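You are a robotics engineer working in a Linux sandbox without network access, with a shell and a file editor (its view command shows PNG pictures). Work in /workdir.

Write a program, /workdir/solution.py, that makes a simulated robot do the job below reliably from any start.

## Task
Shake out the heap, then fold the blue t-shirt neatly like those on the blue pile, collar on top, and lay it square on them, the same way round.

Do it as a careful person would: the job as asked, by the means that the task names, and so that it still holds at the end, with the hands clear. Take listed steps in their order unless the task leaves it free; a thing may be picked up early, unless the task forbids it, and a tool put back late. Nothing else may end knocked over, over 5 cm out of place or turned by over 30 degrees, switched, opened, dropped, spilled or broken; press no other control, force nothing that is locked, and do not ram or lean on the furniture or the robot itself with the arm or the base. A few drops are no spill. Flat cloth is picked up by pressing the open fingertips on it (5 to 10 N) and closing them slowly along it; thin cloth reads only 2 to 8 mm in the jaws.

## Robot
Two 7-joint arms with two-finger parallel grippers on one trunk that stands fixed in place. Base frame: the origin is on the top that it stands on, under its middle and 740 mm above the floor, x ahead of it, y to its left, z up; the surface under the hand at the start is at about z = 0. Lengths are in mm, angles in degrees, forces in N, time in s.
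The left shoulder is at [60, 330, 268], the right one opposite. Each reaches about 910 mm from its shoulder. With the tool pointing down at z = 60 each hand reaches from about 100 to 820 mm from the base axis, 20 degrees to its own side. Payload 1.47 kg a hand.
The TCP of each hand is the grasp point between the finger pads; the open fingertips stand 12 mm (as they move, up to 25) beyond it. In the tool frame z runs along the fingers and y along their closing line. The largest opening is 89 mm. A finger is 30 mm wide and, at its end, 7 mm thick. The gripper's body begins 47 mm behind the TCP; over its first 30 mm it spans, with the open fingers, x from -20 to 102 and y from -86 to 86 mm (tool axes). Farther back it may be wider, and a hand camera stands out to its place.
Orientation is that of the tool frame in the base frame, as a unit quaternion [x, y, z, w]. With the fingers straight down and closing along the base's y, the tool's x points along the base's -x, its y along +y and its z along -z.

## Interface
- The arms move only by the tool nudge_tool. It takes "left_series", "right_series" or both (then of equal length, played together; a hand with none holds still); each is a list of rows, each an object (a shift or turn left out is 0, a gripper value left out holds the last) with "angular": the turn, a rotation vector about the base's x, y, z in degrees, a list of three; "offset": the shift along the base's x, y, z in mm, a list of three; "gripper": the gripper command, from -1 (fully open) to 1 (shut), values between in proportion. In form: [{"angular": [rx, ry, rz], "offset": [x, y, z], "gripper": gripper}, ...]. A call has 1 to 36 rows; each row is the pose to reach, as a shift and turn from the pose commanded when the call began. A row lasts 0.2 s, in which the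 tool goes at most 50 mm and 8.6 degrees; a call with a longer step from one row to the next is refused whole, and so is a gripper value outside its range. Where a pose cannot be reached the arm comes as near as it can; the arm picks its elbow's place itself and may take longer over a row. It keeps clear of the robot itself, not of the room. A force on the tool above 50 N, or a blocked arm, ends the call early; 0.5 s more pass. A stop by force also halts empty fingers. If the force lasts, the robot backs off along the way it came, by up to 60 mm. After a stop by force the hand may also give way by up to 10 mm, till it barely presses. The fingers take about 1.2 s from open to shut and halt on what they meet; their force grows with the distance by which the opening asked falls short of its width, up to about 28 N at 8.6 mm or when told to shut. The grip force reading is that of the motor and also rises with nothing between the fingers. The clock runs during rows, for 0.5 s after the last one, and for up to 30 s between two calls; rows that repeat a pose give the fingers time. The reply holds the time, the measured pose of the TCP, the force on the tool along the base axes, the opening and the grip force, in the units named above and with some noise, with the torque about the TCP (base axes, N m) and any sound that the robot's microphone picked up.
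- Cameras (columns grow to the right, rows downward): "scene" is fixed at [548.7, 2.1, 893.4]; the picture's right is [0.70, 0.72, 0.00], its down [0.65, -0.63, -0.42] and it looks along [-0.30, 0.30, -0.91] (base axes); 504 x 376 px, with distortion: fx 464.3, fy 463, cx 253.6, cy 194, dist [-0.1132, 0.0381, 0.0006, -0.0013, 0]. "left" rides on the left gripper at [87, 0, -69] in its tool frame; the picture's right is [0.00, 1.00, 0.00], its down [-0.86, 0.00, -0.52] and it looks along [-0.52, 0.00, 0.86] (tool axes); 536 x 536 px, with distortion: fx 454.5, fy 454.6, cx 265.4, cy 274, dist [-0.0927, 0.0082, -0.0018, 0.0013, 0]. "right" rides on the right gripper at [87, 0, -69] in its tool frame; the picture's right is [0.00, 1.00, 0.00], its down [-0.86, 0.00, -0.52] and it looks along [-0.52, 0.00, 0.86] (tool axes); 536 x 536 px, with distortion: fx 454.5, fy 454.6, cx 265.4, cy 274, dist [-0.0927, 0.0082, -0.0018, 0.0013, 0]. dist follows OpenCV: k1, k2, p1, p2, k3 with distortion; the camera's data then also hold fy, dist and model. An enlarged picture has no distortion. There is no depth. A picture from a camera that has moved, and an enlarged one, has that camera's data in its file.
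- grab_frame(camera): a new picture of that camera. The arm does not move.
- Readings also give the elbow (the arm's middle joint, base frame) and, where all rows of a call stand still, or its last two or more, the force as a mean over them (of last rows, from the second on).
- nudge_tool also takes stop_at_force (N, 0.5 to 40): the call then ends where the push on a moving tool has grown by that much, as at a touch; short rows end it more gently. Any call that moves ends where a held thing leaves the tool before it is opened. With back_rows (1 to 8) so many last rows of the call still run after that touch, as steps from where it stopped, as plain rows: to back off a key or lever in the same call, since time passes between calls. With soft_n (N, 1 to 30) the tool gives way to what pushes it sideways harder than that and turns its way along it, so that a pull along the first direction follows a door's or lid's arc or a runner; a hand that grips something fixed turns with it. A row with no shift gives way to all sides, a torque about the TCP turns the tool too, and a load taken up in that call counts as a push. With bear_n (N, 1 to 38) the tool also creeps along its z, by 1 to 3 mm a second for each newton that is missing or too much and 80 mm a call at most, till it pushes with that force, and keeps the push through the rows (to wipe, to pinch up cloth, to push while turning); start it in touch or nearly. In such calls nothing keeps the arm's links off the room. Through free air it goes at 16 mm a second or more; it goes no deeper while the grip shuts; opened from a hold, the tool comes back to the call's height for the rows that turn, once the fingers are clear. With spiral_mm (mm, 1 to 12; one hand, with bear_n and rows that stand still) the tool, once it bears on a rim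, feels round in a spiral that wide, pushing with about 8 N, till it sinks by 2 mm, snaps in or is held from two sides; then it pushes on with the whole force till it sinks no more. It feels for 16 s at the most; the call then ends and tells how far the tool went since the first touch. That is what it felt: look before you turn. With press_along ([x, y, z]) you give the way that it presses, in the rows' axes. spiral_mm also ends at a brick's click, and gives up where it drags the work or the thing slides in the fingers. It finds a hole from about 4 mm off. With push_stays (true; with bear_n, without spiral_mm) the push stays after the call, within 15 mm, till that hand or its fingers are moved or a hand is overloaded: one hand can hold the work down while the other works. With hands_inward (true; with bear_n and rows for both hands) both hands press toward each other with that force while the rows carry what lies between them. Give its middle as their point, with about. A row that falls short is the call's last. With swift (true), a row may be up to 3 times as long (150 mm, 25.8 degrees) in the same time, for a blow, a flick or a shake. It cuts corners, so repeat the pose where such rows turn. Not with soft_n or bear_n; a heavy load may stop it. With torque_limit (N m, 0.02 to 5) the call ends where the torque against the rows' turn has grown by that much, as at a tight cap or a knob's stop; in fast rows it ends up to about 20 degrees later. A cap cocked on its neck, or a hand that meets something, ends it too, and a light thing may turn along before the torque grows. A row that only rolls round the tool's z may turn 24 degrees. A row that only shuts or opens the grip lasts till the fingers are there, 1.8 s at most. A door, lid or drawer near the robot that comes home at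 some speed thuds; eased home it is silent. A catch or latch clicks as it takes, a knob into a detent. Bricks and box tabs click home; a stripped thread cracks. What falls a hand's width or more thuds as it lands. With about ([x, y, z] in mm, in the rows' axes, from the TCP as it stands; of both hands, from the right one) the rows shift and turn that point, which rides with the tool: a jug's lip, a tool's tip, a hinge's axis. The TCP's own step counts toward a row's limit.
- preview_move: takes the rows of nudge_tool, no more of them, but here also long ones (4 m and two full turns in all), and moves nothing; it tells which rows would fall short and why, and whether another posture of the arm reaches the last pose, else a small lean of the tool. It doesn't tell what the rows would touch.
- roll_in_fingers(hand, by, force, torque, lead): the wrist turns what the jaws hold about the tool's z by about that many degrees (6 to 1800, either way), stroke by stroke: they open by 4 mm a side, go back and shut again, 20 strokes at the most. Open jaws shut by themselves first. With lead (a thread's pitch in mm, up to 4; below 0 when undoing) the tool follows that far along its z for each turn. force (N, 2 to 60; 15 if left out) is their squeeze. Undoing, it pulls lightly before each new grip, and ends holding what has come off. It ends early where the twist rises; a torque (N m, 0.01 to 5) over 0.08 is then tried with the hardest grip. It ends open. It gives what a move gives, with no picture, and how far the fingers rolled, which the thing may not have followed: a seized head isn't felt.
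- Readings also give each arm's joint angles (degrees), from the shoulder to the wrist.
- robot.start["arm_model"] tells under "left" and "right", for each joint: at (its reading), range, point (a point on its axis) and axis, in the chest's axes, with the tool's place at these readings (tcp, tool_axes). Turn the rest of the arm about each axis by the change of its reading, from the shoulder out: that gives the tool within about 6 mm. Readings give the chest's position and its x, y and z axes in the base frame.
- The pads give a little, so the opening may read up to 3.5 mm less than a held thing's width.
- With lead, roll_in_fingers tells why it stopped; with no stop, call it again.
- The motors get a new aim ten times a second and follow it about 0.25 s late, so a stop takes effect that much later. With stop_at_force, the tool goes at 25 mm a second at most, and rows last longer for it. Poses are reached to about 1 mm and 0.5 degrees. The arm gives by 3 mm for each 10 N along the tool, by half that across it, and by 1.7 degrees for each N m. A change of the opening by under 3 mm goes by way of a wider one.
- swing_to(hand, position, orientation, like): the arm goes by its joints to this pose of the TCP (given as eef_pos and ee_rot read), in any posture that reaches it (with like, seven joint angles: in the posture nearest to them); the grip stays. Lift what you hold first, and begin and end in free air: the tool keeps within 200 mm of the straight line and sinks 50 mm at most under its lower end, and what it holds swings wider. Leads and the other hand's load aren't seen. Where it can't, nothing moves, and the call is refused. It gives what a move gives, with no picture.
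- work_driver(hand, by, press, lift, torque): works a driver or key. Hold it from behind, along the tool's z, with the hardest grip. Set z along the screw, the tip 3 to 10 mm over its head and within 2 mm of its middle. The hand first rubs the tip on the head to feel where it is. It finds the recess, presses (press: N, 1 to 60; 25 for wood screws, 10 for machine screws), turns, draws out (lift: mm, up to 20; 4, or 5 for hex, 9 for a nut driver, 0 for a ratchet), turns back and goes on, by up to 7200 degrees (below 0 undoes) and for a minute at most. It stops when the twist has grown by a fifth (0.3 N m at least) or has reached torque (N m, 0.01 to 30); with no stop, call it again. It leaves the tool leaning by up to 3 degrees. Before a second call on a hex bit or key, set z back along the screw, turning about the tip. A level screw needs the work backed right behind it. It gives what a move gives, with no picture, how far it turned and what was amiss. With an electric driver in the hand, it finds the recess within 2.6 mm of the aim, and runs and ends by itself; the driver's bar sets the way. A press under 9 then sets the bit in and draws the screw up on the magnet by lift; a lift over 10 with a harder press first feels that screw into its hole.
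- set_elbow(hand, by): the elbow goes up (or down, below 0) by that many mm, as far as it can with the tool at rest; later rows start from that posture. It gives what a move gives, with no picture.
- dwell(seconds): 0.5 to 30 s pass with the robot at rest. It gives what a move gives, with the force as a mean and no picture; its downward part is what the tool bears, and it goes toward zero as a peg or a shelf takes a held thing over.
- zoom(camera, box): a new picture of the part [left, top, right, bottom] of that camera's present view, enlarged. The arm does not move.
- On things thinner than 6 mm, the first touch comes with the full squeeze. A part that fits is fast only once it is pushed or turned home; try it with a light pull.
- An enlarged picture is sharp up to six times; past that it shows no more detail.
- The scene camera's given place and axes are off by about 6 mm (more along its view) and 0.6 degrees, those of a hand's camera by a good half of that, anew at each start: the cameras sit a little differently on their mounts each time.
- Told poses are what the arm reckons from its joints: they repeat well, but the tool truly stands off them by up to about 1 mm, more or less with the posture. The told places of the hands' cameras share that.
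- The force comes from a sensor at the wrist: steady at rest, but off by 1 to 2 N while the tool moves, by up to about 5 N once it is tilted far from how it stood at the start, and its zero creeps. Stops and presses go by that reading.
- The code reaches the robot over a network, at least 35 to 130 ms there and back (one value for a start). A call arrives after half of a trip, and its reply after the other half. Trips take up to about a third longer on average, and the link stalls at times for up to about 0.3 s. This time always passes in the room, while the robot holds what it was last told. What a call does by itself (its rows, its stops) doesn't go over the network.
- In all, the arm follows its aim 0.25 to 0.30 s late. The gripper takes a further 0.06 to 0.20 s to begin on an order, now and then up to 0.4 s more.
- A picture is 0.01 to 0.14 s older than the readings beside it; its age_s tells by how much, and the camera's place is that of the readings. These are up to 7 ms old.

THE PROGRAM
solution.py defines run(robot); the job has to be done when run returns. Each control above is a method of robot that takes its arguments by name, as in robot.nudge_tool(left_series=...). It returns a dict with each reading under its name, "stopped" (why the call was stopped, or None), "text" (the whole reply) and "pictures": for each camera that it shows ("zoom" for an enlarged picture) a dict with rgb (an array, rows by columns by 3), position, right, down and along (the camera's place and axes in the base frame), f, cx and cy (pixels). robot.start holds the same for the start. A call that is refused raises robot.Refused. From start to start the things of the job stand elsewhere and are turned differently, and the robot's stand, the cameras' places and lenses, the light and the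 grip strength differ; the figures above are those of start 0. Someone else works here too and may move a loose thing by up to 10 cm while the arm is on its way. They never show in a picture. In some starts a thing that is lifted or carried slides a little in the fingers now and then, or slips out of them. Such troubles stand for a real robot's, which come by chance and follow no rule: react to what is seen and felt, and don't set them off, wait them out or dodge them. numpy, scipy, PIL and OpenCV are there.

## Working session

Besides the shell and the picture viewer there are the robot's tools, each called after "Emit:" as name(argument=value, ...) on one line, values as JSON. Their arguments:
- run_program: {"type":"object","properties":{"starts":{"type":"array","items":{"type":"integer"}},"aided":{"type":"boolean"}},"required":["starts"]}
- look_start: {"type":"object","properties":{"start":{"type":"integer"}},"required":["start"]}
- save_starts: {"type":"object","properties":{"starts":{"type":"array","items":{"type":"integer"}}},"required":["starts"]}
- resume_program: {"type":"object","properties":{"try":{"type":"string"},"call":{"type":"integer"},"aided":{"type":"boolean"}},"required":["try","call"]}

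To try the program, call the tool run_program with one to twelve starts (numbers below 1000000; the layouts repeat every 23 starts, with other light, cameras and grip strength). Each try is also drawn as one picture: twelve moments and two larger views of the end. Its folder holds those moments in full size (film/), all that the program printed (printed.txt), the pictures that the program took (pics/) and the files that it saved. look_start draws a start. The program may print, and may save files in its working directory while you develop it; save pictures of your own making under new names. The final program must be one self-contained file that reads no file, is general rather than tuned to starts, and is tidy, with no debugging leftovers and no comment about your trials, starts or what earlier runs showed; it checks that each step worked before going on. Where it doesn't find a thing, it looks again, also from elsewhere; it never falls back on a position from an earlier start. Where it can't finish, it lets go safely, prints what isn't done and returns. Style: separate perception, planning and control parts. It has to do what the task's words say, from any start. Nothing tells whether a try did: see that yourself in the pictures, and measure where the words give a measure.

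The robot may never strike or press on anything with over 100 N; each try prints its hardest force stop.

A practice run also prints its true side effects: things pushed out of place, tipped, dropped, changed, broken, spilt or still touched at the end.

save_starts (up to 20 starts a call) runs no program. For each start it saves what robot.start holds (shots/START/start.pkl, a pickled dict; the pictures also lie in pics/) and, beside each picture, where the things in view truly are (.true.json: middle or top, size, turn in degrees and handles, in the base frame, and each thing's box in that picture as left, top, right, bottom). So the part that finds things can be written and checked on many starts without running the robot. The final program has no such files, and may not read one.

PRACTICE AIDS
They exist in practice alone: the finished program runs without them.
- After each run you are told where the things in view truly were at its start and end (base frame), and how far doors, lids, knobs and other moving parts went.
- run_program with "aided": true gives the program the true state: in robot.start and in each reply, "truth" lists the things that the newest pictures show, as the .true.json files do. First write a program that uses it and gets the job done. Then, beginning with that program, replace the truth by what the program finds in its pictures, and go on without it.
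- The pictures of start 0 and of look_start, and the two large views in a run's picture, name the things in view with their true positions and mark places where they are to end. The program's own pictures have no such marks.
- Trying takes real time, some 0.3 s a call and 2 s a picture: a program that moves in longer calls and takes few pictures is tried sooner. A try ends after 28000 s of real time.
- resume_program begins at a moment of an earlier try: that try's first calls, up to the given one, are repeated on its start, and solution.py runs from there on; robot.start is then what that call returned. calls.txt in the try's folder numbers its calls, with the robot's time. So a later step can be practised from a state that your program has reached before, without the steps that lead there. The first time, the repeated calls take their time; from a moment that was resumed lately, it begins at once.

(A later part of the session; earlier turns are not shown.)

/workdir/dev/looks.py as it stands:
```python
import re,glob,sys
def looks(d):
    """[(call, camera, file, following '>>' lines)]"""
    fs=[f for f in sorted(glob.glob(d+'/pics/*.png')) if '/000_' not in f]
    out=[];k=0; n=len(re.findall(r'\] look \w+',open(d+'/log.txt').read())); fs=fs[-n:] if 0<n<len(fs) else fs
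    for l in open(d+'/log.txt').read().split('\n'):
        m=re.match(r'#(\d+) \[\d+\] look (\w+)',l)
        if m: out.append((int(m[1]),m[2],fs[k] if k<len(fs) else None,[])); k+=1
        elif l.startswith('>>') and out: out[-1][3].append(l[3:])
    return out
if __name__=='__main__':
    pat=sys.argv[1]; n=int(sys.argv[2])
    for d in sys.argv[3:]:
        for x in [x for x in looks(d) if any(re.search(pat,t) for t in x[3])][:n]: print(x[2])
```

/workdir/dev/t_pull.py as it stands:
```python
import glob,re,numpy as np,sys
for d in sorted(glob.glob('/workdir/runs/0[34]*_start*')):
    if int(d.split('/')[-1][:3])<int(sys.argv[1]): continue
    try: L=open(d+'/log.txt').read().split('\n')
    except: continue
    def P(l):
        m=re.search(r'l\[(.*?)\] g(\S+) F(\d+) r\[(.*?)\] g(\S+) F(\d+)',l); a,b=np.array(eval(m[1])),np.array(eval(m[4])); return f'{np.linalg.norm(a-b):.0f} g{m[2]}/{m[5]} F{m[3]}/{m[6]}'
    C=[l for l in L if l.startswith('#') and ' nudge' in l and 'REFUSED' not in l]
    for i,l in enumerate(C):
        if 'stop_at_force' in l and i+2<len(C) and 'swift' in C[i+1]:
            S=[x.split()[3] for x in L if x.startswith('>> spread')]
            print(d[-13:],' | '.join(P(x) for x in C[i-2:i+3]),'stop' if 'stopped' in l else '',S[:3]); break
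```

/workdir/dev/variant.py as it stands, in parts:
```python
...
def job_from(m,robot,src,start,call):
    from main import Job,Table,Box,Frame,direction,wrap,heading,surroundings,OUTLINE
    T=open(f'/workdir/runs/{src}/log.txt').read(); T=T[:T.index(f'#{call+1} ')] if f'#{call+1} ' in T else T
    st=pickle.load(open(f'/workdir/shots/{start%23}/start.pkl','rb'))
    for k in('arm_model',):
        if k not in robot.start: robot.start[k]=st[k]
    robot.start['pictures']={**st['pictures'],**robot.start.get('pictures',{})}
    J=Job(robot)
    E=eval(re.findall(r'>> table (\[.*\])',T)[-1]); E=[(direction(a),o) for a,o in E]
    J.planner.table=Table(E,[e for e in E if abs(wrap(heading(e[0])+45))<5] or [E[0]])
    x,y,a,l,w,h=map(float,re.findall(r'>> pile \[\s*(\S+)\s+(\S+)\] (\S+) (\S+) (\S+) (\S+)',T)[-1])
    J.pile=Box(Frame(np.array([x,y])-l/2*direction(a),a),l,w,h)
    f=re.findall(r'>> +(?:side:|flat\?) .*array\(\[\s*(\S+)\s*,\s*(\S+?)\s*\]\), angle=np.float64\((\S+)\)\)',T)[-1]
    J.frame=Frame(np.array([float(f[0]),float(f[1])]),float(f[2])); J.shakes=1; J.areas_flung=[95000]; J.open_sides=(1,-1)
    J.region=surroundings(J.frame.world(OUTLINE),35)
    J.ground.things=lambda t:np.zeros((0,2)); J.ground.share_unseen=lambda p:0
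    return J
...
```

```bash
cd /workdir/runs; for d in 046_start*; do echo "== $d"; grep -E '^>>' $d/log.txt | grep -vE 'pinch|plan|table|places|side: mis|sleeves|contact' | sed 's/Frame(.*//; s/np.float64//g' | cut -c1-170; grep -E 'Traceback' $d/log.txt; done | head -230
```

```text
== 046_start2507
>> pile [307. 450.] 139.6 217 178 36
>> spread: area 27 hem None print True
>> spread: area 96 hem 317 print True
>> spread: area 139 hem 297 print False
>>   flat? length 439 misfit 1.5 
>> half: strip 440 173 out 3 [(60, 89, 88), (130, 87, 86), (200, 85, 86), (300, 86, 85), (400, 83, 85)]
>> pile [307. 450.] 139.2 216 177 36
>> transfer: bundle 226 180 out 11 emblem [117.  -2.] 7048
>> inspect: box 221 173 -1.5 s -5.0 3.0 t -8.0 1.0 emblem [124.   2.] 5481 slack 13 skew -7
>> inspect: box 223 183 -4.0 s -4.0 3.0 t -11.0 11.0 emblem [120.   5.] 6300 slack -5 skew -7
== 046_start2508
>> pile [359. 472.] 143.3 217 178 33
>> spread: area 28 hem None print True
>> spread: area 90 hem 308 print True
>> spread: area 140 hem 297 print False
>>   flat? length 440 misfit 2.5 
>> half: strip 441 176 out 4 [(60, 92, 89), (130, 89, 86), (200, 88, 88), (300, 84, 87), (400, 81, 80)]
>> pile [359. 472.] 143.1 218 178 33
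>> transfer: bundle 229 187 out 11 emblem [121. -14.] 6904
>> inspect: box 220 186 6.5 s -8.0 10.0 t -19.0 3.0 emblem [124. -14.] 5888 slack 12 skew 2
>> inspect: box 219 187 4.5 s -7.0 10.0 t -16.0 4.0 emblem [121. -11.] 6271 slack 2 skew 1
== 046_start2509
>> pile [403. 496.] 135.7 217 178 36
>> spread: area 28 hem None print True
>> spread: area 93 hem 312 print True
>> spread: area 145 hem 310 print False
>>   flat? length 439 misfit 1.6 
>> half: strip 441 188 out 3 [(60, 91, 91), (130, 91, 93), (200, 92, 93), (300, 95, 93), (400, 93, 91)]
>> pile [403. 496.] 135.1 217 179 36
>> transfer: bundle 230 194 out 4 emblem [122.  -1.] 7040
>> inspect: box 220 184 -5.5 s -4.0 7.0 t -8.0 22.0 emblem [129.   7.] 6314 slack 11 skew -16
>> inspect: box 219 192 -6.5 s -2.0 7.0 t -11.0 22.0 emblem [125.   2.] 6808 slack -6 skew -11
== 046_start2510
>> pile [ 624. -214.] 35.0 216 178 46
>> spread: area 28 hem None print True
>> spread: area 49 hem None print True
>> spread: area 83 hem 304 print False
>> spread: area 94 hem 309 print True
>>   flat? length 386 misfit 13.3 
>> spread: area 95 hem 308 print True
>>   flat? length 396 misfit 12.0 
>> spread: area 97 hem 296 print True
>>   flat? length 381 misfit 11.2 
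>> spread: area 99 hem 303 print True
>>   flat? length 391 misfit 10.2 
>> spread: area 97 hem 308 print True
>>   flat? length 393 misfit 11.7 
>> spread: area 96 hem 309 print False
>>   flat? length 400 misfit 13.7 
>> spread: area 97 hem 296 print False
>>   flat? length 400 misfit 11.6 
>> spread: area 76 hem None print True
>> spread: area 102 hem 316 print True
>> spread: area 94 hem 308 print True
>>   flat? length 383 misfit 13.5 
== 046_start2511
>> pile [417. 525.] 142.5 217 178 27
>> spread: area 27 hem None print True
>> spread: area 97 hem 321 print True
>> spread: area 140 hem 303 print False
>>   flat? length 435 misfit 2.9 
>> half: strip 448 186 out 6 [(60, 92, 94), (130, 92, 91), (200, 93, 92), (300, 92, 93), (400, 88, 88)]
>> pile [417. 525.] 142.2 218 178 27
>> transfer: bundle 228 215 out 8 emblem [125. -12.] 7168
>> inspect: box 217 205 -4.0 s -7.0 3.0 t -15.0 26.0 emblem [125.  -4.] 5942 slack 9 skew -14
== 046_start2512
>> pile [116. 545.] -168.3 216 177 36
>> spread: area 27 hem None print False
>> spread: area 56 hem None print True
>> spread: area 104 hem 314 print True
>> spread: area 146 hem 308 print False
>>   flat? length 437 misfit 1.5 
>> half: strip 437 183 out 3 [(60, 90, 89), (130, 90, 90), (200, 91, 92), (300, 92, 91), (400, 88, 91)]
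>> pile [116. 544.] -168.3 216 177 36
>> transfer: bundle 224 187 out 2 emblem [120. -13.] 6104
>> inspect: box 214 179 -0.5 s -1.0 1.0 t 1.0 8.0 emblem [124.  -5.] 4896 slack 19 skew -1
>> inspect: box 213 188 2.0 s -0.0 1.0 t -22.0 8.0 emblem [123. -14.] 4898 slack -12 skew 3
== 046_start2513
>> pile [365. 487.] 132.5 217 178 33
>> spread: area 28 hem None print True
>> spread: area 90 hem 303 print True
>> spread: area 139 hem 306 print False
>>   flat? length 439 misfit 2.8 
>> half: strip 438 186 out 5 [(60, 97, 95), (130, 94, 93), (200, 92, 93), (300, 92, 92), (400, 91, 83)]
>> pile [365. 487.] 132.4 217 178 33
>> transfer: bundle 235 194 out 11 emblem [119.  -4.] 6688
>> inspect: box 227 183 -5.0 s -13.0 4.0 t -5.0 26.0 emblem [114.   2.] 5666 slack 12 skew -8
== 046_start2514
>> pile [325. 448.] 133.6 217 178 32
>> spread: area 27 hem None print True
>> spread: area 89 hem 303 print True
>> spread: area 138 hem 308 print False
>>   flat? length 439 misfit 3.1 
>> half: strip 438 179 out 13 [(60, 94, 101), (130, 90, 95), (200, 89, 90), (300, 88, 84), (400, 83, 78)]
>> pile [325. 449.] 133.2 217 178 32
>> transfer: bundle 233 193 out 3 emblem [120.  -7.] 6832
>> inspect: box 227 190 -3.5 s -8.0 11.0 t -4.0 20.0 emblem [121.   2.] 6496 slack 3 skew -5
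== 046_start2515
>> Setback: the pile is not where it was
>> Setback: the pile is not where it was
>> Setback: the pile is not where it was
>> Setback: the pile is not where it was
>> Setback: the pile is not where it was
>> Setback: the pile is not where it was
>> Setback: the pile is not where it was
>> Setback: the pile is not where it was
>> Setback: the pile is not where it was
>> refused left [-27. -30.  13. 125.   6.  83. 164.] [ 36.  43.   1.  67.   3.  53. 164.] [  54.   -2.   12.   77.    1.   74. -121.]
>> Setback: stopped in row 16 (left hand): the force on the tool passed its limit at 50 N (the readings are from after the stop); the commanded pose is now the measured o
>> Setback: the left arm did not finish its swing
>> Setback: the left arm did not finish its swing
>> Setback: the left arm did not finish its swing
>> Setback: the left arm did not finish its swing
>> refused right [ 46.  -3.  19.  78.   1.  73. 119.] [ 40.   9.   0. 104.  -0.  67. 119.] [ 17. -45.   0. 142.  -0.  52.   0.]
>> Setback: the pile is not in sight
>> Setback: the pile is not in sight
>> Setback: the pile is not in sight
>> Setback: the pile is not in sight
>> Setback: the pile is not in sight
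>> Setback: the pile is not in sight
>> Setback: the pile is not in sight
>> Setback: the pile is not in sight
>> Setback: the pile is not in sight
>> Setback: the pile is not in sight
>> Setback: the pile is not in sight
>> Setback: the pile is not in sight
>> Setback: the pile is not in sight
>> Setback: the pile is not in sight
>> Setback: the pile is not in sight
>> Setback: the pile is not in sight
>> Setback: the pile is not in sight
>> refused right [ 72. -18.  -4.  88. -14.  53.  86.] [61. 14.  0. 71. -0. 64. -0.] [  38.   33.    3.   70.   -1.   78. -119.]
>> Setback: the right hand fell short of its goal
>> refused right [ 73. -13.  -6.  85. -12.  55.  72.] [ 73. -13.  -6.  85. -12.  55. -48.] [ 39.  33.   2.  70.  -1.  77. 121.]
>> Setback: the pile is not in sight
>> pile [288. 435.] 135.3 218 178 29
>> spread: area 27 hem None print True
>> spread: area 34 hem None print False
>> spread: area 47 hem None print False
>> Setback: the fingers got no hold of the cloth
>> spread: area 44 hem None print False
>> spread: area 114 hem None print True
== 046_start2516
>> pile [369. 481.] 128.2 216 177 35
>> spread: area 28 hem None print True
>> spread: area 86 hem 296 print True
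>> spread: area 140 hem 297 print False
>>   flat? length 438 misfit 5.0 
>> Starting over: induced.
>> spread: area 75 hem None print False
>> spread: area 103 hem None print False
>> spread: area 111 hem 274 print True
>> spread: area 105 hem 283 print False
>>   flat? length 412 misfit 11.0 
>> spread: area 93 hem 293 print False
== 046_start2517
>> pile [354. 461.] 135.8 217 178 37
>> spread: area 28 hem None print True
>> spread: area 90 hem 303 print True
>> spread: area 136 hem 307 print False
>>   flat? length 443 misfit 3.5 
>> half: strip 441 179 out 8 [(60, 90, 97), (130, 90, 94), (200, 86, 90), (300, 88, 87), (400, 87, 79)]
>> pile [354. 461.] 136.1 217 178 37
>> transfer: bundle 206 193 out 20 emblem [114. -12.] 7092
>> Starting over: a piece of it sticks out.
>> spread: area 39 hem None print True
>> spread: area 51 hem None print True
>> spread: area 88 hem 278 print True
>> Setback: the arms have no free way to the next step
>> spread: area 89 hem 282 print True
>> Setback: the arms have no free way to the next step
>> spread: area 89 hem 282 print True
>> Setback: the arms have no free way to the next step
>> Starting over: the last step failed three times.
>> spread: area 89 hem 284 print True
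>> Setback: the arms have no free way to the next step
>> spread: area 89 hem 284 print True
>> Setback: the arms have no free way to the next step
>> spread: area 89 hem 282 print True
>> Setback: the arms have no free way to the next step
>> Starting over: the last step failed three times.
>> spread: area 89 hem 282 print True
>> Setback: the arms have no free way to the next step
>> spread: area 89 hem 284 print True
>> Setback: the arms have no free way to the next step
>> spread: area 89 hem 282 print True
>> Setback: the arms have no free way to the next step
>> Starting over: the last step failed three times.
>> spread: area 89 hem 284 print True
>> Setback: the arms have no free way to the next step
>> spread: area 89 hem 282 print True
>> Setback: the arms have no free way to the next step
>> spread: area 89 hem 284 print True
>> Setback: the arms have no free way to the next step
>> Starting over: the last step failed three times.
>> spread: area 89 hem 282 print True
>> Setback: the arms have no free way to the next step
>> spread: area 89 hem 284 print True
>> Setback: the arms have no free way to the next step
>> spread: area 89 hem 282 print True
>> Setback: the arms have no free way to the next step
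>> Starting over: the last step failed three times.
>> spread: area 89 hem 284 print True
>> Setback: the arms have no free way to the next step
>> spread: area 89 hem 282 print True
>> Setback: the arms have no free way to the next step
>> spread: area 89 hem 284 print True
>> Setback: the arms have no free way to the next step
>> Starting over: the last step failed three times.
>> spread: area 89 hem 282 print True
>> Setback: the arms have no free way to the next step
>> spread: area 89 hem 284 print True
>> Setback: the arms have no free way to the next step
>> spread: area 89 hem 282 print True
>> Setback: the arms have no free way to the next step
>> Starting over: the last step failed three times.
>> spread: area 89 hem 284 print True
>> Setback: the arms have no free way to the next step
== 046_start2533
>> pile [ 628. -216.] 35.1 218 178 39
>> spread: area 29 hem None print True
>> spread: area 51 hem None print True
>> spread: area 89 hem None print True
>> spread: area 88 hem None print True
>> spread: area 90 hem None print True
>> spread: area 94 hem None print True
>> spread: area 112 hem 294 print True
>> spread: area 138 hem 290 print False
>>   flat? length 444 misfit 4.6 
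```

```bash
cd /workdir/dev; python3 rep.py 046 240 half:,transfer:,inspect >/dev/null; python3 t_pull.py 46 | cut -c1-200
```

```text
046_start2507 216 g2.3/4.3 F6/6 | 340 g2.3/4.3 F1/0 | 417 g2.3/4.3 F2/2 | 416 g2.3/4.3 F3/2 | 415 g2.3/4.3 F3/2 stop ['27', '96', '139']
046_start2508 212 g4.0/4.3 F6/5 | 337 g4.0/4.0 F1/0 | 407 g4.0/4.3 F2/2 | 407 g4.0/4.3 F2/2 | 407 g4.0/4.3 F2/2 stop ['28', '90', '140']
046_start2509 208 g3.9/3.6 F6/6 | 340 g3.9/3.6 F1/1 | 397 g3.9/3.6 F2/3 | 397 g3.9/3.6 F3/3 | 396 g3.9/3.6 F3/2 stop ['28', '93', '145']
046_start2510 304 g3.2/2.4 F7/5 | 293 g3.2/2.0 F0/1 | 431 g3.2/2.4 F3/3 | 430 g3.2/2.4 F3/2 | 430 g3.2/2.4 F3/3 stop ['28', '49', '83']
046_start2511 210 g3.6/3.6 F7/6 | 336 g3.6/3.6 F0/1 | 418 g3.6/3.6 F3/2 | 418 g3.6/3.6 F3/2 | 418 g3.6/3.6 F2/2 stop ['27', '97', '140']
046_start2512 409 g3.5/3.5 F7/6 | 396 g3.5/3.5 F1/1 | 471 g3.5/3.5 F2/3 | 470 g3.5/3.5 F3/3 | 469 g3.5/3.5 F2/3 stop ['27', '56', '104']
046_start2513 215 g2.7/4.0 F6/7 | 339 g2.3/4.0 F1/1 | 419 g2.3/4.0 F3/2 | 420 g2.7/4.0 F3/3 | 417 g2.7/4.0 F3/2 stop ['28', '90', '139']
046_start2514 212 g2.9/3.6 F6/6 | 338 g2.4/3.1 F0/0 | 411 g2.9/3.1 F2/2 | 412 g2.9/3.1 F3/3 | 409 g2.9/3.1 F3/2 stop ['27', '89', '138']
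046_start2515 313 g3.6/3.2 F6/7 | 318 g3.2/3.2 F1/1 | 394 g3.2/3.2 F2/2 | 394 g3.6/3.2 F2/2 | 393 g3.6/3.2 F2/2 stop ['27', '34', '47']
046_start2516 215 g2.5/4.5 F6/6 | 338 g2.5/3.9 F1/1 | 414 g2.5/4.5 F3/3 | 413 g2.5/3.9 F3/3 | 413 g2.5/3.9 F3/3 stop ['28', '86', '140']
046_start2517 216 g2.9/4.4 F6/7 | 340 g2.9/4.4 F1/1 | 411 g2.9/4.4 F2/3 | 411 g2.9/4.4 F2/3 | 411 g3.3/4.4 F3/2 stop ['28', '90', '136']
046_start2533 319 g4.1/3.0 F6/7 | 306 g3.3/2.2 F0/0 | 398 g3.7/1.9 F3/3 | 398 g3.7/1.9 F3/3 | 398 g3.7/1.9 F3/5 stop ['29', '51', '89']
```

View /workdir/view/a.png

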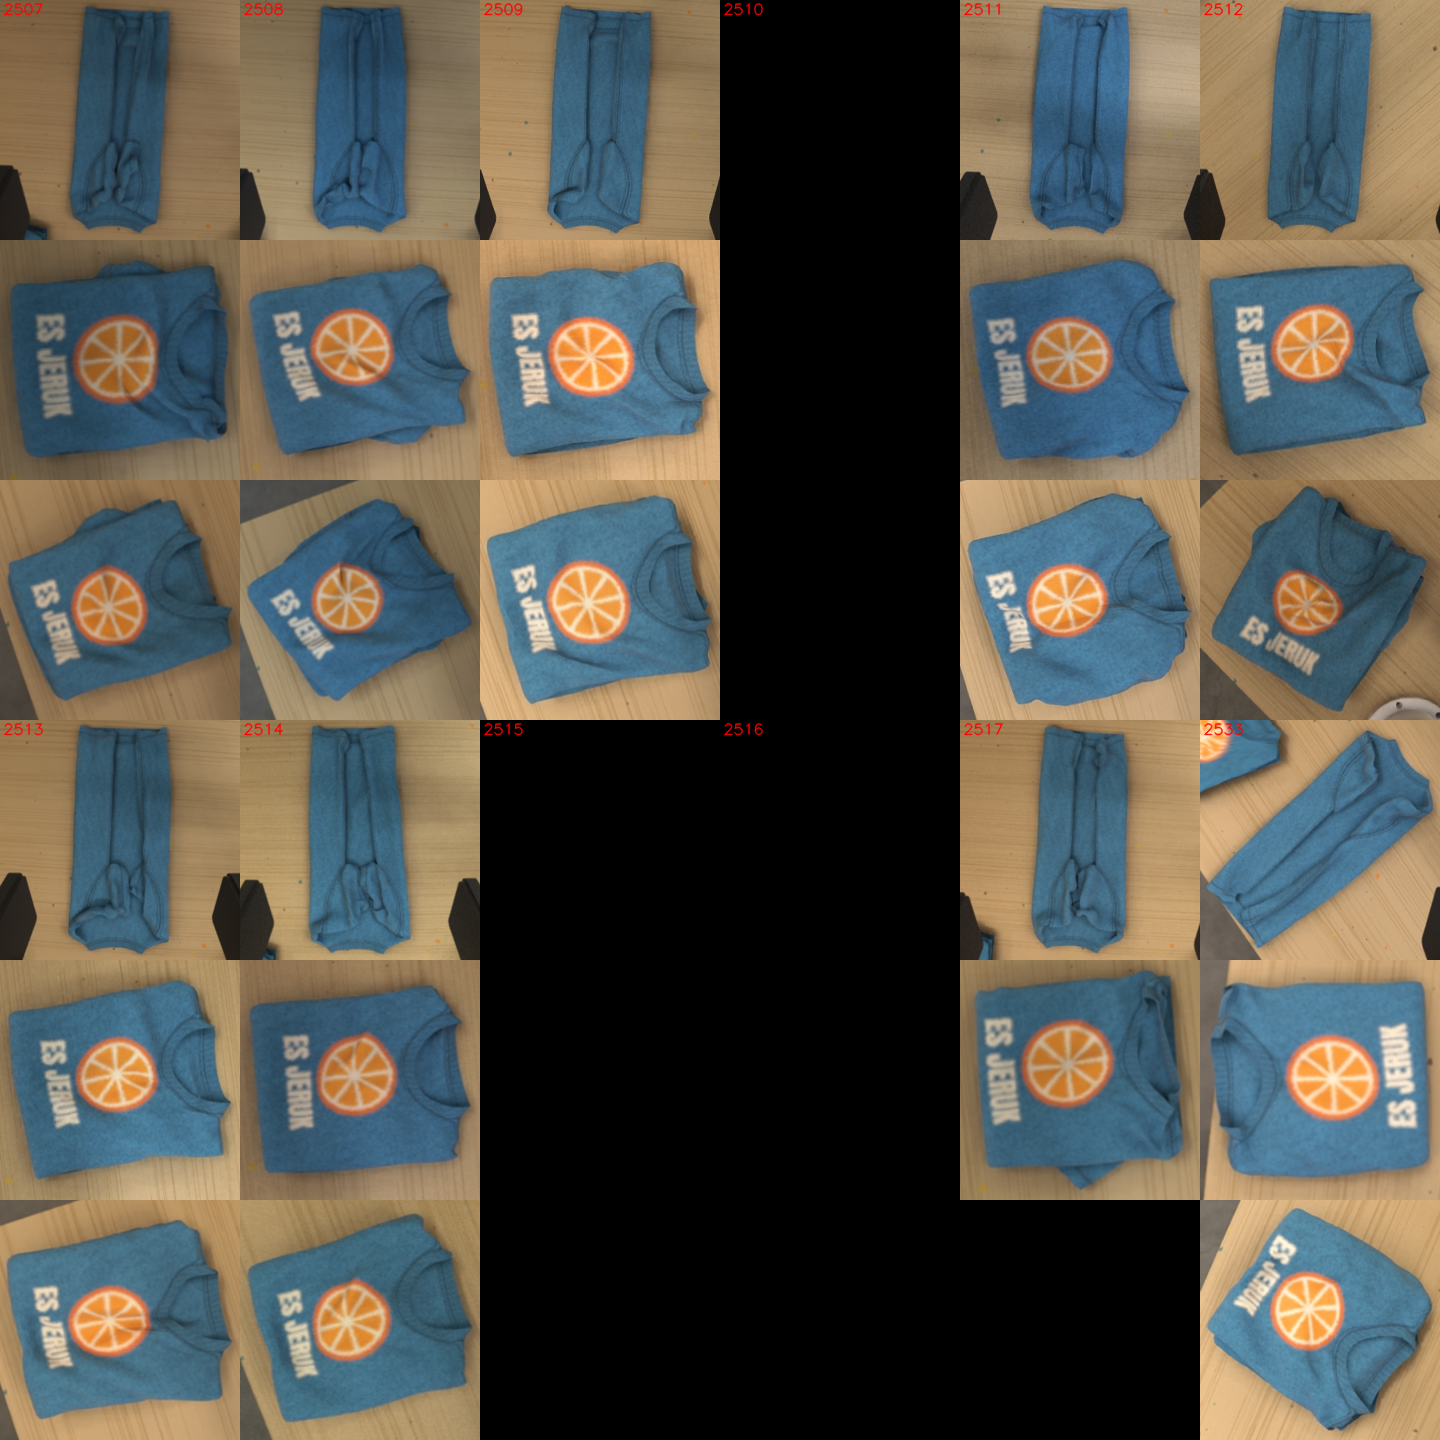

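```bash
cd /workdir/runs/046_start2515; grep -n -E '' log.txt | sed -n 1,45p | cut -c1-200; echo ...; grep -n 'refused left' log.txt; n=$(grep -n 'refused left' log.txt | head -1 | cut -d: -f1); sed -n "$((n-14)),$((n+22))p" log.txt | cut -c1-330; grep table log.txt | cut -c1-120 | head -40
```

```text
1:variant drop1
2:#1 [1] look scene
3:#2 [3] look left
4:#3 [4] look right
5:#4 [7] t=3.5 swing   l[386, 385, 339] g88.7 F0 r[461, -31, 359] g88.7 F0 l dq0 [-37, -31, 20, 125, 10, 84, 39] 
6:#5 [8] look left
7:#6 [11] t=6.7 swing   l[386, 384, 339] g88.7 F0 r[461, -31, 359] g88.7 F0 l dq4 [-33, -30, 17, 125, 9, 84, -79] 
8:#7 [16] look left
9:#8 [19] t=10.0 swing   l[386, 384, 339] g88.7 F0 r[461, -31, 358] g88.7 F0 r dq3 [26, 5, 10, 89, 0, 85, -22] 
10:#9 [20] look right
11:#10 [23] t=13.3 swing   l[386, 384, 339] g88.7 F0 r[461, -31, 358] g88.7 F0 r dq7 [29, 4, 7, 89, 0, 85, 97] 
12:#11 [28] look right
13:>> table [(44, 666), (-136, 1500), (134, 186), (-45, 546)] 2
14:#12 [35] t=18.9 swing   l[386, 384, 339] g88.7 F0 r[281, 258, 374] g88.7 F0 r dq7 [62, 6, 6, 97, 0, 45, 0] 
15:#13 [37] look right
16:#14 [45] t=21.7 swing   l[386, 384, 339] g88.7 F0 r[279, 167, 555] g88.7 F0 r dq7 [59, -2, 6, 76, 0, 74, 0] 
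17:#15 [46] look right
18:>> Setback: the pile is not where it was
19:#16 [47] look scene
20:#17 [49] look left
21:#18 [50] look right
22:#19 [53] t=25.5 swing   l[386, 384, 339] g88.7 F0 r[279, 168, 555] g88.7 F0 l dq1 [-32, -30, 17, 125, 8, 84, 41] 
23:#20 [54] look left
24:#21 [57] t=28.7 swing   l[386, 384, 338] g88.7 F0 r[279, 168, 555] g88.7 F0 l dq1 [-34, -30, 18, 125, 9, 84, 160] 
25:#22 [59] look left
26:#23 [62] t=32.0 swing   l[386, 384, 338] g88.7 F0 r[280, 168, 556] g88.7 F0 r dq4 [55, -1, 10, 76, 0, 74, 119] 
27:#24 [71] look right
28:#25 [76] t=37.6 swing   l[386, 384, 338] g88.7 F0 r[280, 168, 555] g88.7 F0 r dq4 [55, -1, 10, 76, 0, 74, -120] 
29:#26 [79] look right
30:>> table [(44, 654), (-136, 234), (134, 192), (-46, 534)] 1
31:#27 [84] t=41.3 swing   l[386, 384, 338] g88.7 F0 r[285, 116, 246] g88.7 F0 r dq4 [50, 9, 10, 101, 6, 75, -109] 
32:#28 [87] t=44.3 swing   l[386, 384, 338] g88.7 F0 r[281, 259, 376] g88.7 F0 r dq9 [60, 6, 9, 96, -1, 45, 0] 
33:#29 [89] look right
34:#30 [93] t=47.4 swing   l[386, 384, 338] g88.7 F0 r[308, 134, 679] g88.7 F0 r dq1 [43, -11, 13, 78, 9, 59, 0] 
35:#31 [95] t=49.5 swing   l[386, 384, 338] g88.7 F0 r[278, 168, 556] g88.7 F0 r dq6 [60, -2, 5, 76, 0, 74, 0] 
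36:#32 [97] look right
37:>> Setback: the pile is not where it was
38:#33 [98] look scene
39:#34 [100] look left
40:#35 [101] look right
41:#36 [104] t=53.2 swing   l[386, 385, 338] g88.7 F0 r[278, 168, 556] g88.7 F0 l dq2 [-33, -30, 17, 125, 8, 84, 41] 
42:#37 [106] look left
43:#38 [109] t=56.5 swing   l[386, 384, 338] g88.7 F0 r[278, 168, 556] g88.7 F0 l dq3 [-31, -30, 16, 125, 8, 83, -78] 
44:#39 [111] look left
45:#40 [113] t=59.8 swing   l[386, 384, 338] g88.7 F0 r[278, 168, 556] g88.7 F0 r dq4 [56, -1, 9, 76, 0, 74, 119] 
...
173:>> refused left [-27. -30.  13. 125.   6.  83. 164.] [ 36.  43.   1.  67.   3.  53. 164.] [  54.   -2.   12.   77.    1.   74. -121.]
>> Setback: the pile is not where it was
#141 [381] look scene
#142 [383] look left
#143 [384] look right
#144 [387] t=229.2 swing   l[386, 386, 338] g88.7 F0 r[279, 168, 555] g88.7 F1 l dq1 [-25, -29, 12, 125, 5, 83, 44] 
#145 [389] look left
#146 [392] t=232.5 swing   l[386, 386, 339] g88.7 F0 r[279, 168, 555] g88.7 F1 l dq1 [-27, -29, 13, 125, 6, 83, 163] 
#147 [394] look left
#148 [396] t=235.8 swing   l[386, 386, 339] g88.7 F0 r[279, 168, 554] g88.7 F1 r dq4 [53, -2, 12, 77, 0, 73, 119] 
#149 [398] look right
#150 [403] t=241.4 swing   l[386, 386, 339] g88.7 F0 r[279, 168, 554] g88.7 F0 r dq3 [53, -2, 11, 77, 0, 73, -120] 
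#151 [405] look right
>> table [(42, 660), (-138, 228), (132, 198), (-48, 522)] 1
#152 swing_to REFUSED it found no way there; nothing moved
>> refused left [-27. -30.  13. 125.   6.  83. 164.] [ 36.  43.   1.  67.   3.  53. 164.] [  54.   -2.   12.   77.    1.   74. -121.]
#153 [413] t=247.8 nudge 16  l[643, -91, 193] g88.7 F4 r[279, 168, 554] g88.7 F1 J[16.5, 43.5, 28.9, 70.2, -20.2, 54.4, 175.2][53.9, -2.4, 11.8, 77.4, 0.7, 73.6, -120.8] ['stopped in row 16 (left hand): the force on the tool passed its limit at 50 N (the readings are from after the stop); the commanded pose is now the measured o
>> Setback: stopped in row 16 (left hand): the force on the tool passed its limit at 50 N (the readings are from after the stop); the commanded pose is now the measured one
#154 [414] look scene
#155 [416] look left
#156 [417] look right
#157 [419] t=250.0 swing   l[652, -69, 189] g89.2 F2 r[279, 168, 554] g88.7 F1 l dq87 [15, 42, 27, 71, -19, 54, 141] J[15.6, 42.3, 27.1, 71.9, -19.9, 54.0, 141.9][53.9, -2.3, 11.9, 77.4, 0.7, 73.6, -120.8] ['stopped (left hand): the force on the tool passed its limit at 50 N (the readings are from after the stop); the commanded 
>> Setback: the left arm did not finish its swing
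#158 [420] look scene
#159 [422] look left
#160 [423] look right
#161 [425] t=252.2 swing   l[666, -35, 182] g88.7 F1 r[279, 167, 554] g88.7 F1 l dq84 [9, 38, 27, 82, -16, 43, 106] J[9.7, 38.1, 27.1, 82.3, -16.1, 43.2, 106.1][53.8, -2.4, 11.8, 77.4, 0.7, 73.6, -120.9] ['stopped (left hand): the force on the tool passed its limit at 54 N (the readings are from after the stop); the commanded po
>> Setback: the left arm did not finish its swing
#162 [426] look scene
#163 [428] look left
#164 [429] look right
#165 [431] t=254.2 swing   l[669, -27, 181] g88.7 F1 r[279, 168, 554] g88.7 F0 l dq93 [8, 37, 27, 83, -15, 42, 79] J[8.6, 37.8, 27.4, 83.1, -15.2, 42.3, 79.5][53.8, -2.4, 11.9, 77.4, 0.7, 73.6, -120.9] ['stopped (left hand): the force on the tool passed its limit at 50 N (the readings are from after the stop); the commanded pose
>> Setback: the left arm did not finish its swing
#166 [432] look scene
#167 [433] look left
#168 [435] look right
#169 [438] t=257.5 swing   l[674, -20, 184] g88.7 F0 r[279, 168, 554] g88.7 F1 l dq8 [5, 36, 28, 87, -12, 35, -32] J[5.3, 36.1, 28.8, 87.8, -12.5, 35.7, -32.3][53.8, -2.4, 11.9, 77.4, 0.7, 73.6, -120.9] ['stopped (left hand): the force on the tool passed its limit at 50 N (the readings are from after the stop); the commanded pos
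>> Setback: the left arm did not finish its swing
>> table [(44, 666), (-136, 1500), (134, 186), (-45, 546)] 2
>> table [(44, 654), (-136, 234), (134, 192), (-46, 534)] 1
>> table [(44, 654), (-136, 234), (134, 192), (-46, 534)] 1
>> table [(44, 654), (-136, 234), (134, 186), (-45, 534)] 1
>> table [(44, 654), (-136, 234), (134, 192), (-46, 534)] 1
>> table [(44, 654), (-136, 234), (134, 192), (-46, 534)] 1
>> table [(44, 654), (-136, 234), (134, 192), (-46, 534)] 1
>> table [(42, 660), (-138, 228), (132, 198), (-48, 516)] 1
>> table [(44, 654), (-136, 234), (134, 192), (-46, 534)] 1
>> table [(42, 660), (-138, 228), (132, 198), (-48, 522)] 1
>> table [(45, 636), (-135, 240), (135, 246), (-45, 546)] 1
>> table [(46, 648), (-134, 246), (136, 1494), (-44, 558)] 1
>> table [(46, 648), (-134, 246), (136, 1494), (-44, 564)] 1
>> table [(45, 654), (-135, 240), (135, 186), (-45, 564)] 2
>> table [(45, 654), (-135, 240), (135, 1494), (-45, 564)] 1
>> table [(46, 648), (-134, 246), (136, 174), (-44, 558)] 1
>> table [(46, 654), (-134, 246), (136, 234), (-44, 558)] 1
>> table [(44, 648), (-136, 1500), (134, 192), (-45, 546)] 1
>> table [(44, 660), (-136, 1500), (134, 168), (-47, 552)] 1
>> table [(44, 666), (-136, 1500), (134, 204), (-47, 552)] 1
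>> table [(44, 672), (-136, 774), (134, 228), (-46, 552)] 1
>> table [(44, 666), (-136, 1500), (134, 204), (-46, 558)] 1
>> table [(44, 660), (-136, 1500), (134, 204), (-46, 558)] 1
>> table [(44, 666), (-136, 1500), (134, 204), (-46, 558)] 1
>> table [(45, 654), (-135, 1500), (135, 156), (-45, 558)] 1
>> table [(44, 660), (-136, 1500), (134, 162), (-46, 552)] 2
>> table [(44, 660), (-136, 1500), (134, 204), (-46, 552)] 1
>> table [(45, 654), (-135, 1500), (135, 186), (-45, 564)] 2
>> table [(32, 1494), (-149, 1500), (122, 1494), (-58, 498)] 1
>> table [(54, 1494), (-127, 264), (144, 1494), (-36, 564)] 1
```

```bash
cd /workdir/runs/046_start2515; python3 - <<'EOF'
import glob,cv2,numpy as np
fs=sorted(glob.glob('pics/*.png'))[:15]
T=[]
for f in fs:
    im=cv2.resize(cv2.imread(f),(300,300)); cv2.putText(im,f[5:],(3,14),0,.5,(0,0,255),1); T.append(im)
cv2.imwrite('/workdir/view/a.png',np.vstack([np.hstack(T[i:i+5]) for i in range(0,15,5)]))
EOF
```

```text
(no output)
```

View /workdir/view/a.png

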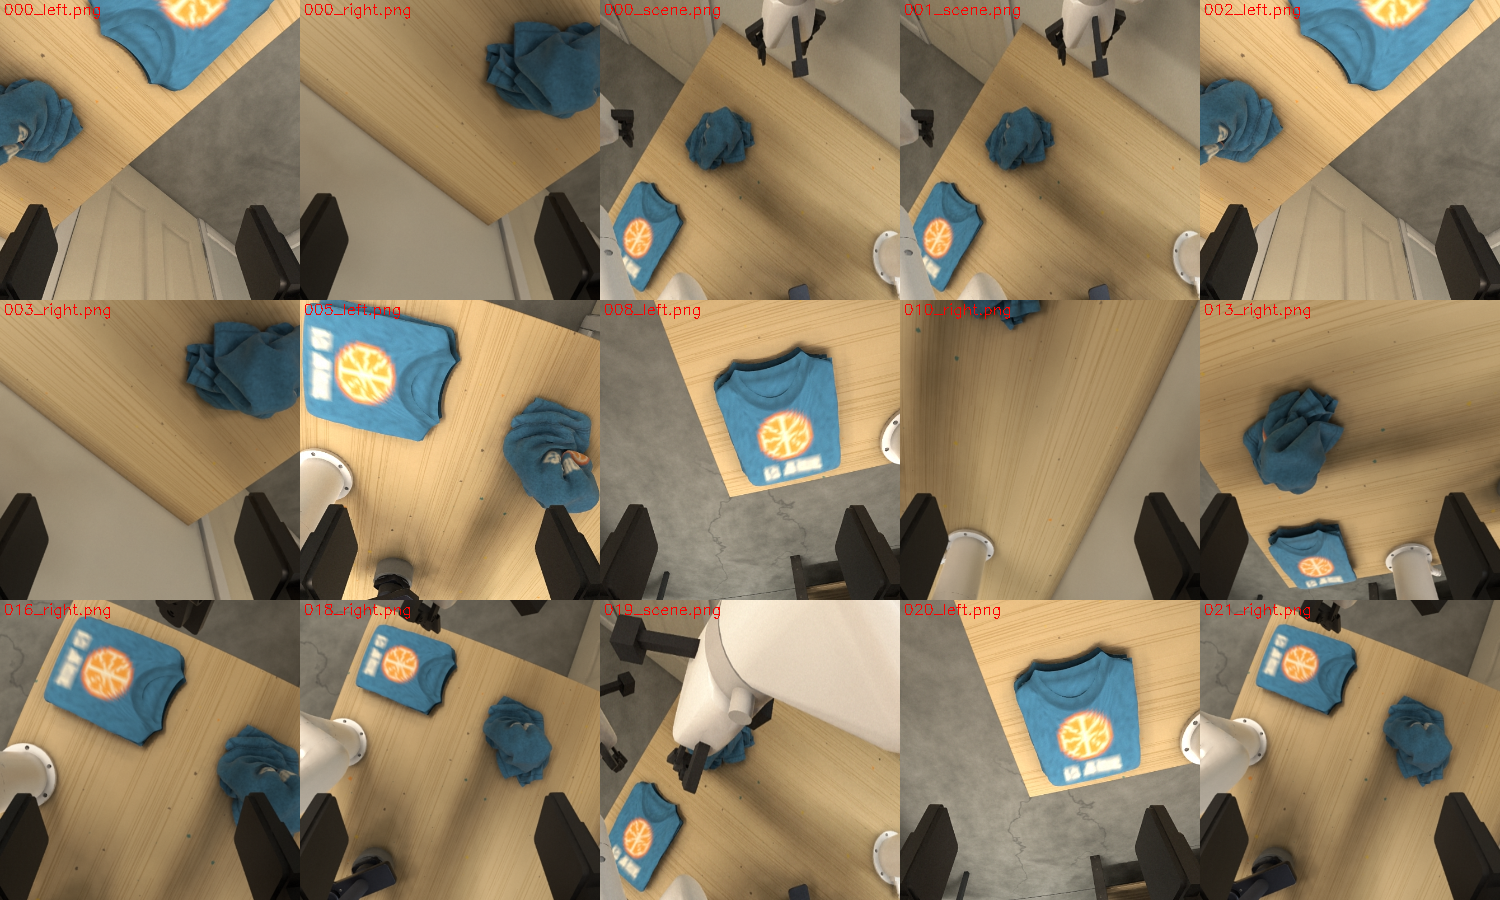

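```bash
cd /workdir/dev; cat t_wall.py; echo ----; cat t_table.py; echo ----; cat geo.py | head -30; ls /workdir/shots | wc -l; grep -h '>> table' ../runs/0[34]*/log.txt | awk '{print $NF}' | sort | uniq -c; for d in ../runs/03[5-9]* ../runs/04*; do [ -f $d/log.txt ] && echo "$(basename $d) $(grep -m1 '>> table' $d/log.txt)"; done | grep table | cut -c1-100
```

```text
import sys,glob,time,json; sys.path.insert(0,'/workdir/dev')
from main import *; from geo import load
for d in sorted(glob.glob('/workdir/runs/020_*')):
    fs=sorted(glob.glob(d+'/pics/*.png')); pics=[(load(f),'scene' not in f) for f in fs]
    tb=find_table(pics); edges=tb.edges
    views=[TopView(p,h,(250,0),1000,cell=8.) for p,h in pics]; out=[]
    for i,(normal,offset) in enumerate(edges):
        beyond = views[0].xy @ normal - offset
        strip = (beyond > 15) & (beyond < 90) & (Table(edges[:i] + edges[i + 1:], []).inside(views[0].xy) > 0)
        sh=np.concatenate([(v.rgb[...,0]/wood_colour(p[0])[0])[strip&v.seen] for v,p in zip(views,pics)])
        out.append((round(heading(normal)),len(sh),np.percentile(sh,[25,50,75]).round(2).tolist() if len(sh) else 0))
    print(d[-4:],out)
----
import sys,glob,time,json; sys.path.insert(0,'/workdir/dev')
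from main import *; from geo import load
T=[]
for d in sorted(glob.glob('/workdir/runs/020_*')):
    fs=sorted(glob.glob(d+'/pics/*.png')); pics=[(load(f),'scene' not in f) for f in fs]
    t=time.time(); tb=find_table(pics); dt=time.time()-t
    print(d[-4:],round(dt,2),[(round(heading(n),1),round(o),'W' if any(o==w[1] and (n==w[0]).all() for w in tb.walls) else '') for n,o in tb.edges])
    vs=[TopView(p,h,(250,0),1000,cell=5.) for p,h in pics]
    w=np.array([v.seen&(v.brightness>.22) for v in vs],float); im=(np.array([v.rgb for v in vs])*w[...,None]).sum(0)/np.maximum(w.sum(0),1)[...,None]
    im=im.astype(np.uint8)[:,:,::-1].copy()
    for n,o in tb.edges:
        p=[vs[0].cells(n*o+k*np.array([-n[1],n[0]])).astype(int) for k in(-1500,1500)]
        cv2.line(im,tuple(p[0]),tuple(p[1]),(0,0,255) if any(o==w[1] and (n==w[0]).all() for w in tb.walls) else (0,255,0),1)
    T.append(im[::-1])
cv2.imwrite('/workdir/view/a.png',np.vstack([np.hstack(T[i:i+4]) for i in range(0,12,4)]))
----
import numpy as np, cv2
def project(p,P):
    P=np.asarray(P,float); d=P-np.asarray(p['position'])
    z=d@np.asarray(p['along']); x=d@np.asarray(p['right'])/z; y=d@np.asarray(p['down'])/z
    k=p.get('dist'); r2=x*x+y*y
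    ok=(z>1)&(r2<1.2)
    if k is not None:
        g=1+k[0]*r2+k[1]*r2*r2+k[4]*r2**3
        x,y=x*g+2*k[2]*x*y+k[3]*(r2+2*x*x), y*g+k[2]*(r2+2*y*y)+2*k[3]*x*y
    u=p['f']*x+p['cx']; v=p.get('fy',p['f'])*y+p['cy']
    return np.stack([np.where(ok,u,-1e4),np.where(ok,v,-1e4)],-1)
def ortho(p,x0,x1,y0,y1,res,z=0):
    xs=np.arange(x1,x0,-res); ys=np.arange(y1,y0,-res)
    X,Y=np.meshgrid(xs,ys,indexing='ij')
    uv=project(p,np.stack([X,Y,np.full_like(X,z,dtype=float)],-1)).astype(np.float32)
    im=cv2.remap(p['rgb'],uv[...,0],uv[...,1],cv2.INTER_LINEAR)
    h,w=p['rgb'].shape[:2]
    return im,(uv[...,0]>=0)&(uv[...,0]<w-1)&(uv[...,1]>=0)&(uv[...,1]<h-1)
import json
def load(f):
    p=json.load(open(f[:-4]+'.json')); p['rgb']=cv2.imread(f)[:,:,::-1].copy(); return p
23
    125 1
      7 2
      1 E]
035_start2392 >> table [(46, 750), (-135, 1500), (136, 240), (-44, 552)] 1
035_start2393 >> table [(45, 744), (-135, 1500), (135, 240), (-45, 552)] 1
035_start2394 >> table [(45, 852), (-135, 1500), (135, 252), (-45, 552)] 1
035_start2396 >> table [(45, 852), (-135, 1500), (135, 258), (-45, 558)] 1
035_start2398 >> table [(46, 750), (-135, 1500), (136, 246), (-44, 558)] 1
035_start2399 >> table [(45, 750), (-135, 1500), (135, 246), (-45, 558)] 1
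035_start2400 >> table [(45, 654), (-135, 1500), (135, 252), (-45, 552)] 1
035_start2401 >> table [(45, 852), (-135, 1500), (135, 252), (-45, 552)] 1
035_start2402 >> table [(46, 750), (-135, 1500), (136, 246), (-44, 546)] 1
035_start2403 >> table [(45, 852), (-135, 1500), (135, 252), (-45, 546)] 1
035_start2407 >> table [(46, 750), (-135, 1500), (136, 246), (-44, 552)] 1
035_start2409 >> table [(45, 954), (-135, 1500), (135, 252), (-45, 546)] 1
037_start2403     E=eval(re.findall(r'>> table (\[.*\])',T)[-1]); E=[(direction(a),o) for a,o in E]
039_start2415 >> table [(45, 750), (-135, 1500), (135, 240), (-45, 552)] 1
039_start2416 >> table [(45, 756), (-135, 1500), (135, 252), (-45, 552)] 1
039_start2417 >> table [(45, 852), (-135, 1500), (135, 270), (-45, 552)] 1
039_start2419 >> table [(45, 852), (-135, 1500), (135, 252), (-45, 546)] 1
039_start2420 >> table [(0, 762), (-180, 1500), (90, 750), (-89, 1500)] 1
039_start2421 >> table [(45, 750), (-135, 348), (135, 258), (-45, 546)] 1
039_start2423 >> table [(44, 654), (-136, 1500), (134, 234), (-45, 546)] 1
039_start2424 >> table [(46, 846), (-135, 1500), (136, 246), (-44, 552)] 1
039_start2426 >> table [(45, 846), (-135, 1500), (135, 252), (-45, 552)] 1
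039_start2427 >> table [(46, 768), (-135, 1500), (136, 240), (-44, 546)] 1
039_start2430 >> table [(45, 750), (-135, 1500), (135, 246), (-45, 546)] 1
039_start2435 >> table [(45, 744), (-135, 1500), (135, 246), (-45, 546)] 1
043_start2441 >> table [(44, 462), (-136, 330), (134, 1494), (-47, 846)] 1
043_start2443 >> table [(0, 744), (180, 42), (90, 750), (-90, 1500)] 1
043_start2445 >> table [(45, 750), (-135, 1500), (135, 270), (-45, 540)] 1
043_start2448 >> table [(45, 744), (-135, 1500), (135, 240), (-45, 546)] 1
043_start2451 >> table [(45, 750), (-135, 1500), (135, 252), (-45, 552)] 1
043_start2452 >> table [(45, 750), (-135, 1500), (135, 252), (-45, 546)] 1
043_start2454 >> table [(46, 750), (-135, 1500), (136, 240), (-44, 552)] 1
043_start2455 >> table [(46, 948), (-135, 1500), (136, 246), (-44, 552)] 1
043_start2456 >> table [(46, 750), (-135, 1500), (136, 240), (-44, 558)] 1
043_start2457 >> table [(45, 954), (-135, 1500), (135, 264), (-45, 546)] 1
043_start2459 >> table [(45, 756), (-135, 1500), (135, 252), (-45, 546)] 1
043_start2460 >> table [(44, 852), (-136, 1500), (134, 258), (-45, 546)] 1
044_start2461 >> table [(45, 756), (-135, 1500), (135, 252), (-45, 546)] 1
044_start2462 >> table [(45, 756), (-135, 1500), (135, 258), (-45, 546)] 1
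044_start2463 >> table [(46, 840), (-135, 1500), (136, 246), (-44, 552)] 1
044_start2464 >> table [(45, 450), (-135, 348), (135, 246), (-45, 846)] 1
044_start2465 >> table [(45, 852), (-135, 1500), (135, 252), (-45, 552)] 1
044_start2467 >> table [(45, 750), (-135, 1500), (135, 252), (-45, 546)] 1
044_start2469 >> table [(44, 654), (-136, 1500), (134, 258), (-46, 540)] 1
044_start2470 >> table [(46, 846), (-135, 1500), (136, 246), (-44, 558)] 1
044_start2472 >> table [(46, 852), (-135, 240), (136, 246), (-44, 558)] 1
044_start2473 >> table [(44, 756), (-136, 672), (134, 246), (-45, 546)] 1
044_start2476 >> table [(45, 750), (-135, 1500), (135, 252), (-45, 546)] 1
044_start2481 >> table [(46, 756), (-135, 1500), (136, 246), (-44, 552)] 1
045_start2485 >> table [(46, 750), (-135, 1500), (136, 246), (-44, 552)] 1
045_start2486 >> table [(46, 846), (-135, 1500), (136, 246), (-44, 552)] 1
045_start2487 >> table [(44, 450), (-136, 360), (134, 414), (-45, 858)] 1
045_start2490 >> table [(44, 750), (-136, 1500), (134, 276), (-45, 552)] 1
045_start2492 >> table [(44, 654), (-136, 1500), (134, 252), (-45, 552)] 1
045_start2493 >> table [(46, 852), (-135, 1500), (136, 246), (-44, 558)] 1
045_start2495 >> table [(44, 852), (-136, 1500), (134, 264), (-45, 546)] 1
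045_start2497 >> table [(44, 756), (-136, 270), (134, 252), (-45, 552)] 1
045_start2498 >> table [(45, 750), (-135, 1500), (135, 252), (-45, 552)] 1
045_start2503 >> table [(45, 948), (-135, 1500), (135, 252), (-45, 552)] 1
045_start2504 >> table [(44, 756), (-136, 462), (134, 252), (-45, 552)] 1
045_start2505 >> table [(45, 750), (-135, 1500), (135, 258), (-45, 552)] 1
046_start2507 >> table [(44, 768), (-136, 1500), (134, 264), (-47, 540)] 1
046_start2508 >> table [(46, 750), (-134, 1500), (136, 240), (-44, 552)] 2
046_start2509 >> table [(44, 852), (-136, 1500), (134, 258), (-45, 546)] 1
046_start2510 >> table [(44, 462), (-136, 336), (134, 1494), (-47, 858)] 1
046_start2511 >> table [(46, 852), (-135, 1500), (136, 246), (-44, 558)] 1
046_start2512 >> table [(1, 750), (-179, 48), (91, 744), (-89, 1500)] 1
046_start2513 >> table [(45, 750), (-135, 1500), (135, 252), (-45, 546)] 1
046_start2514 >> table [(45, 756), (-135, 1500), (135, 246), (-45, 546)] 1
046_start2515 >> table [(44, 666), (-136, 1500), (134, 186), (-45, 546)] 2
046_start2516 >> table [(45, 846), (-135, 270), (135, 246), (-45, 552)] 1
046_start2517 >> table [(45, 750), (-135, 1500), (135, 252), (-45, 552)] 1
046_start2533 >> table [(44, 450), (-136, 342), (134, 1494), (-45, 846)] 1
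```

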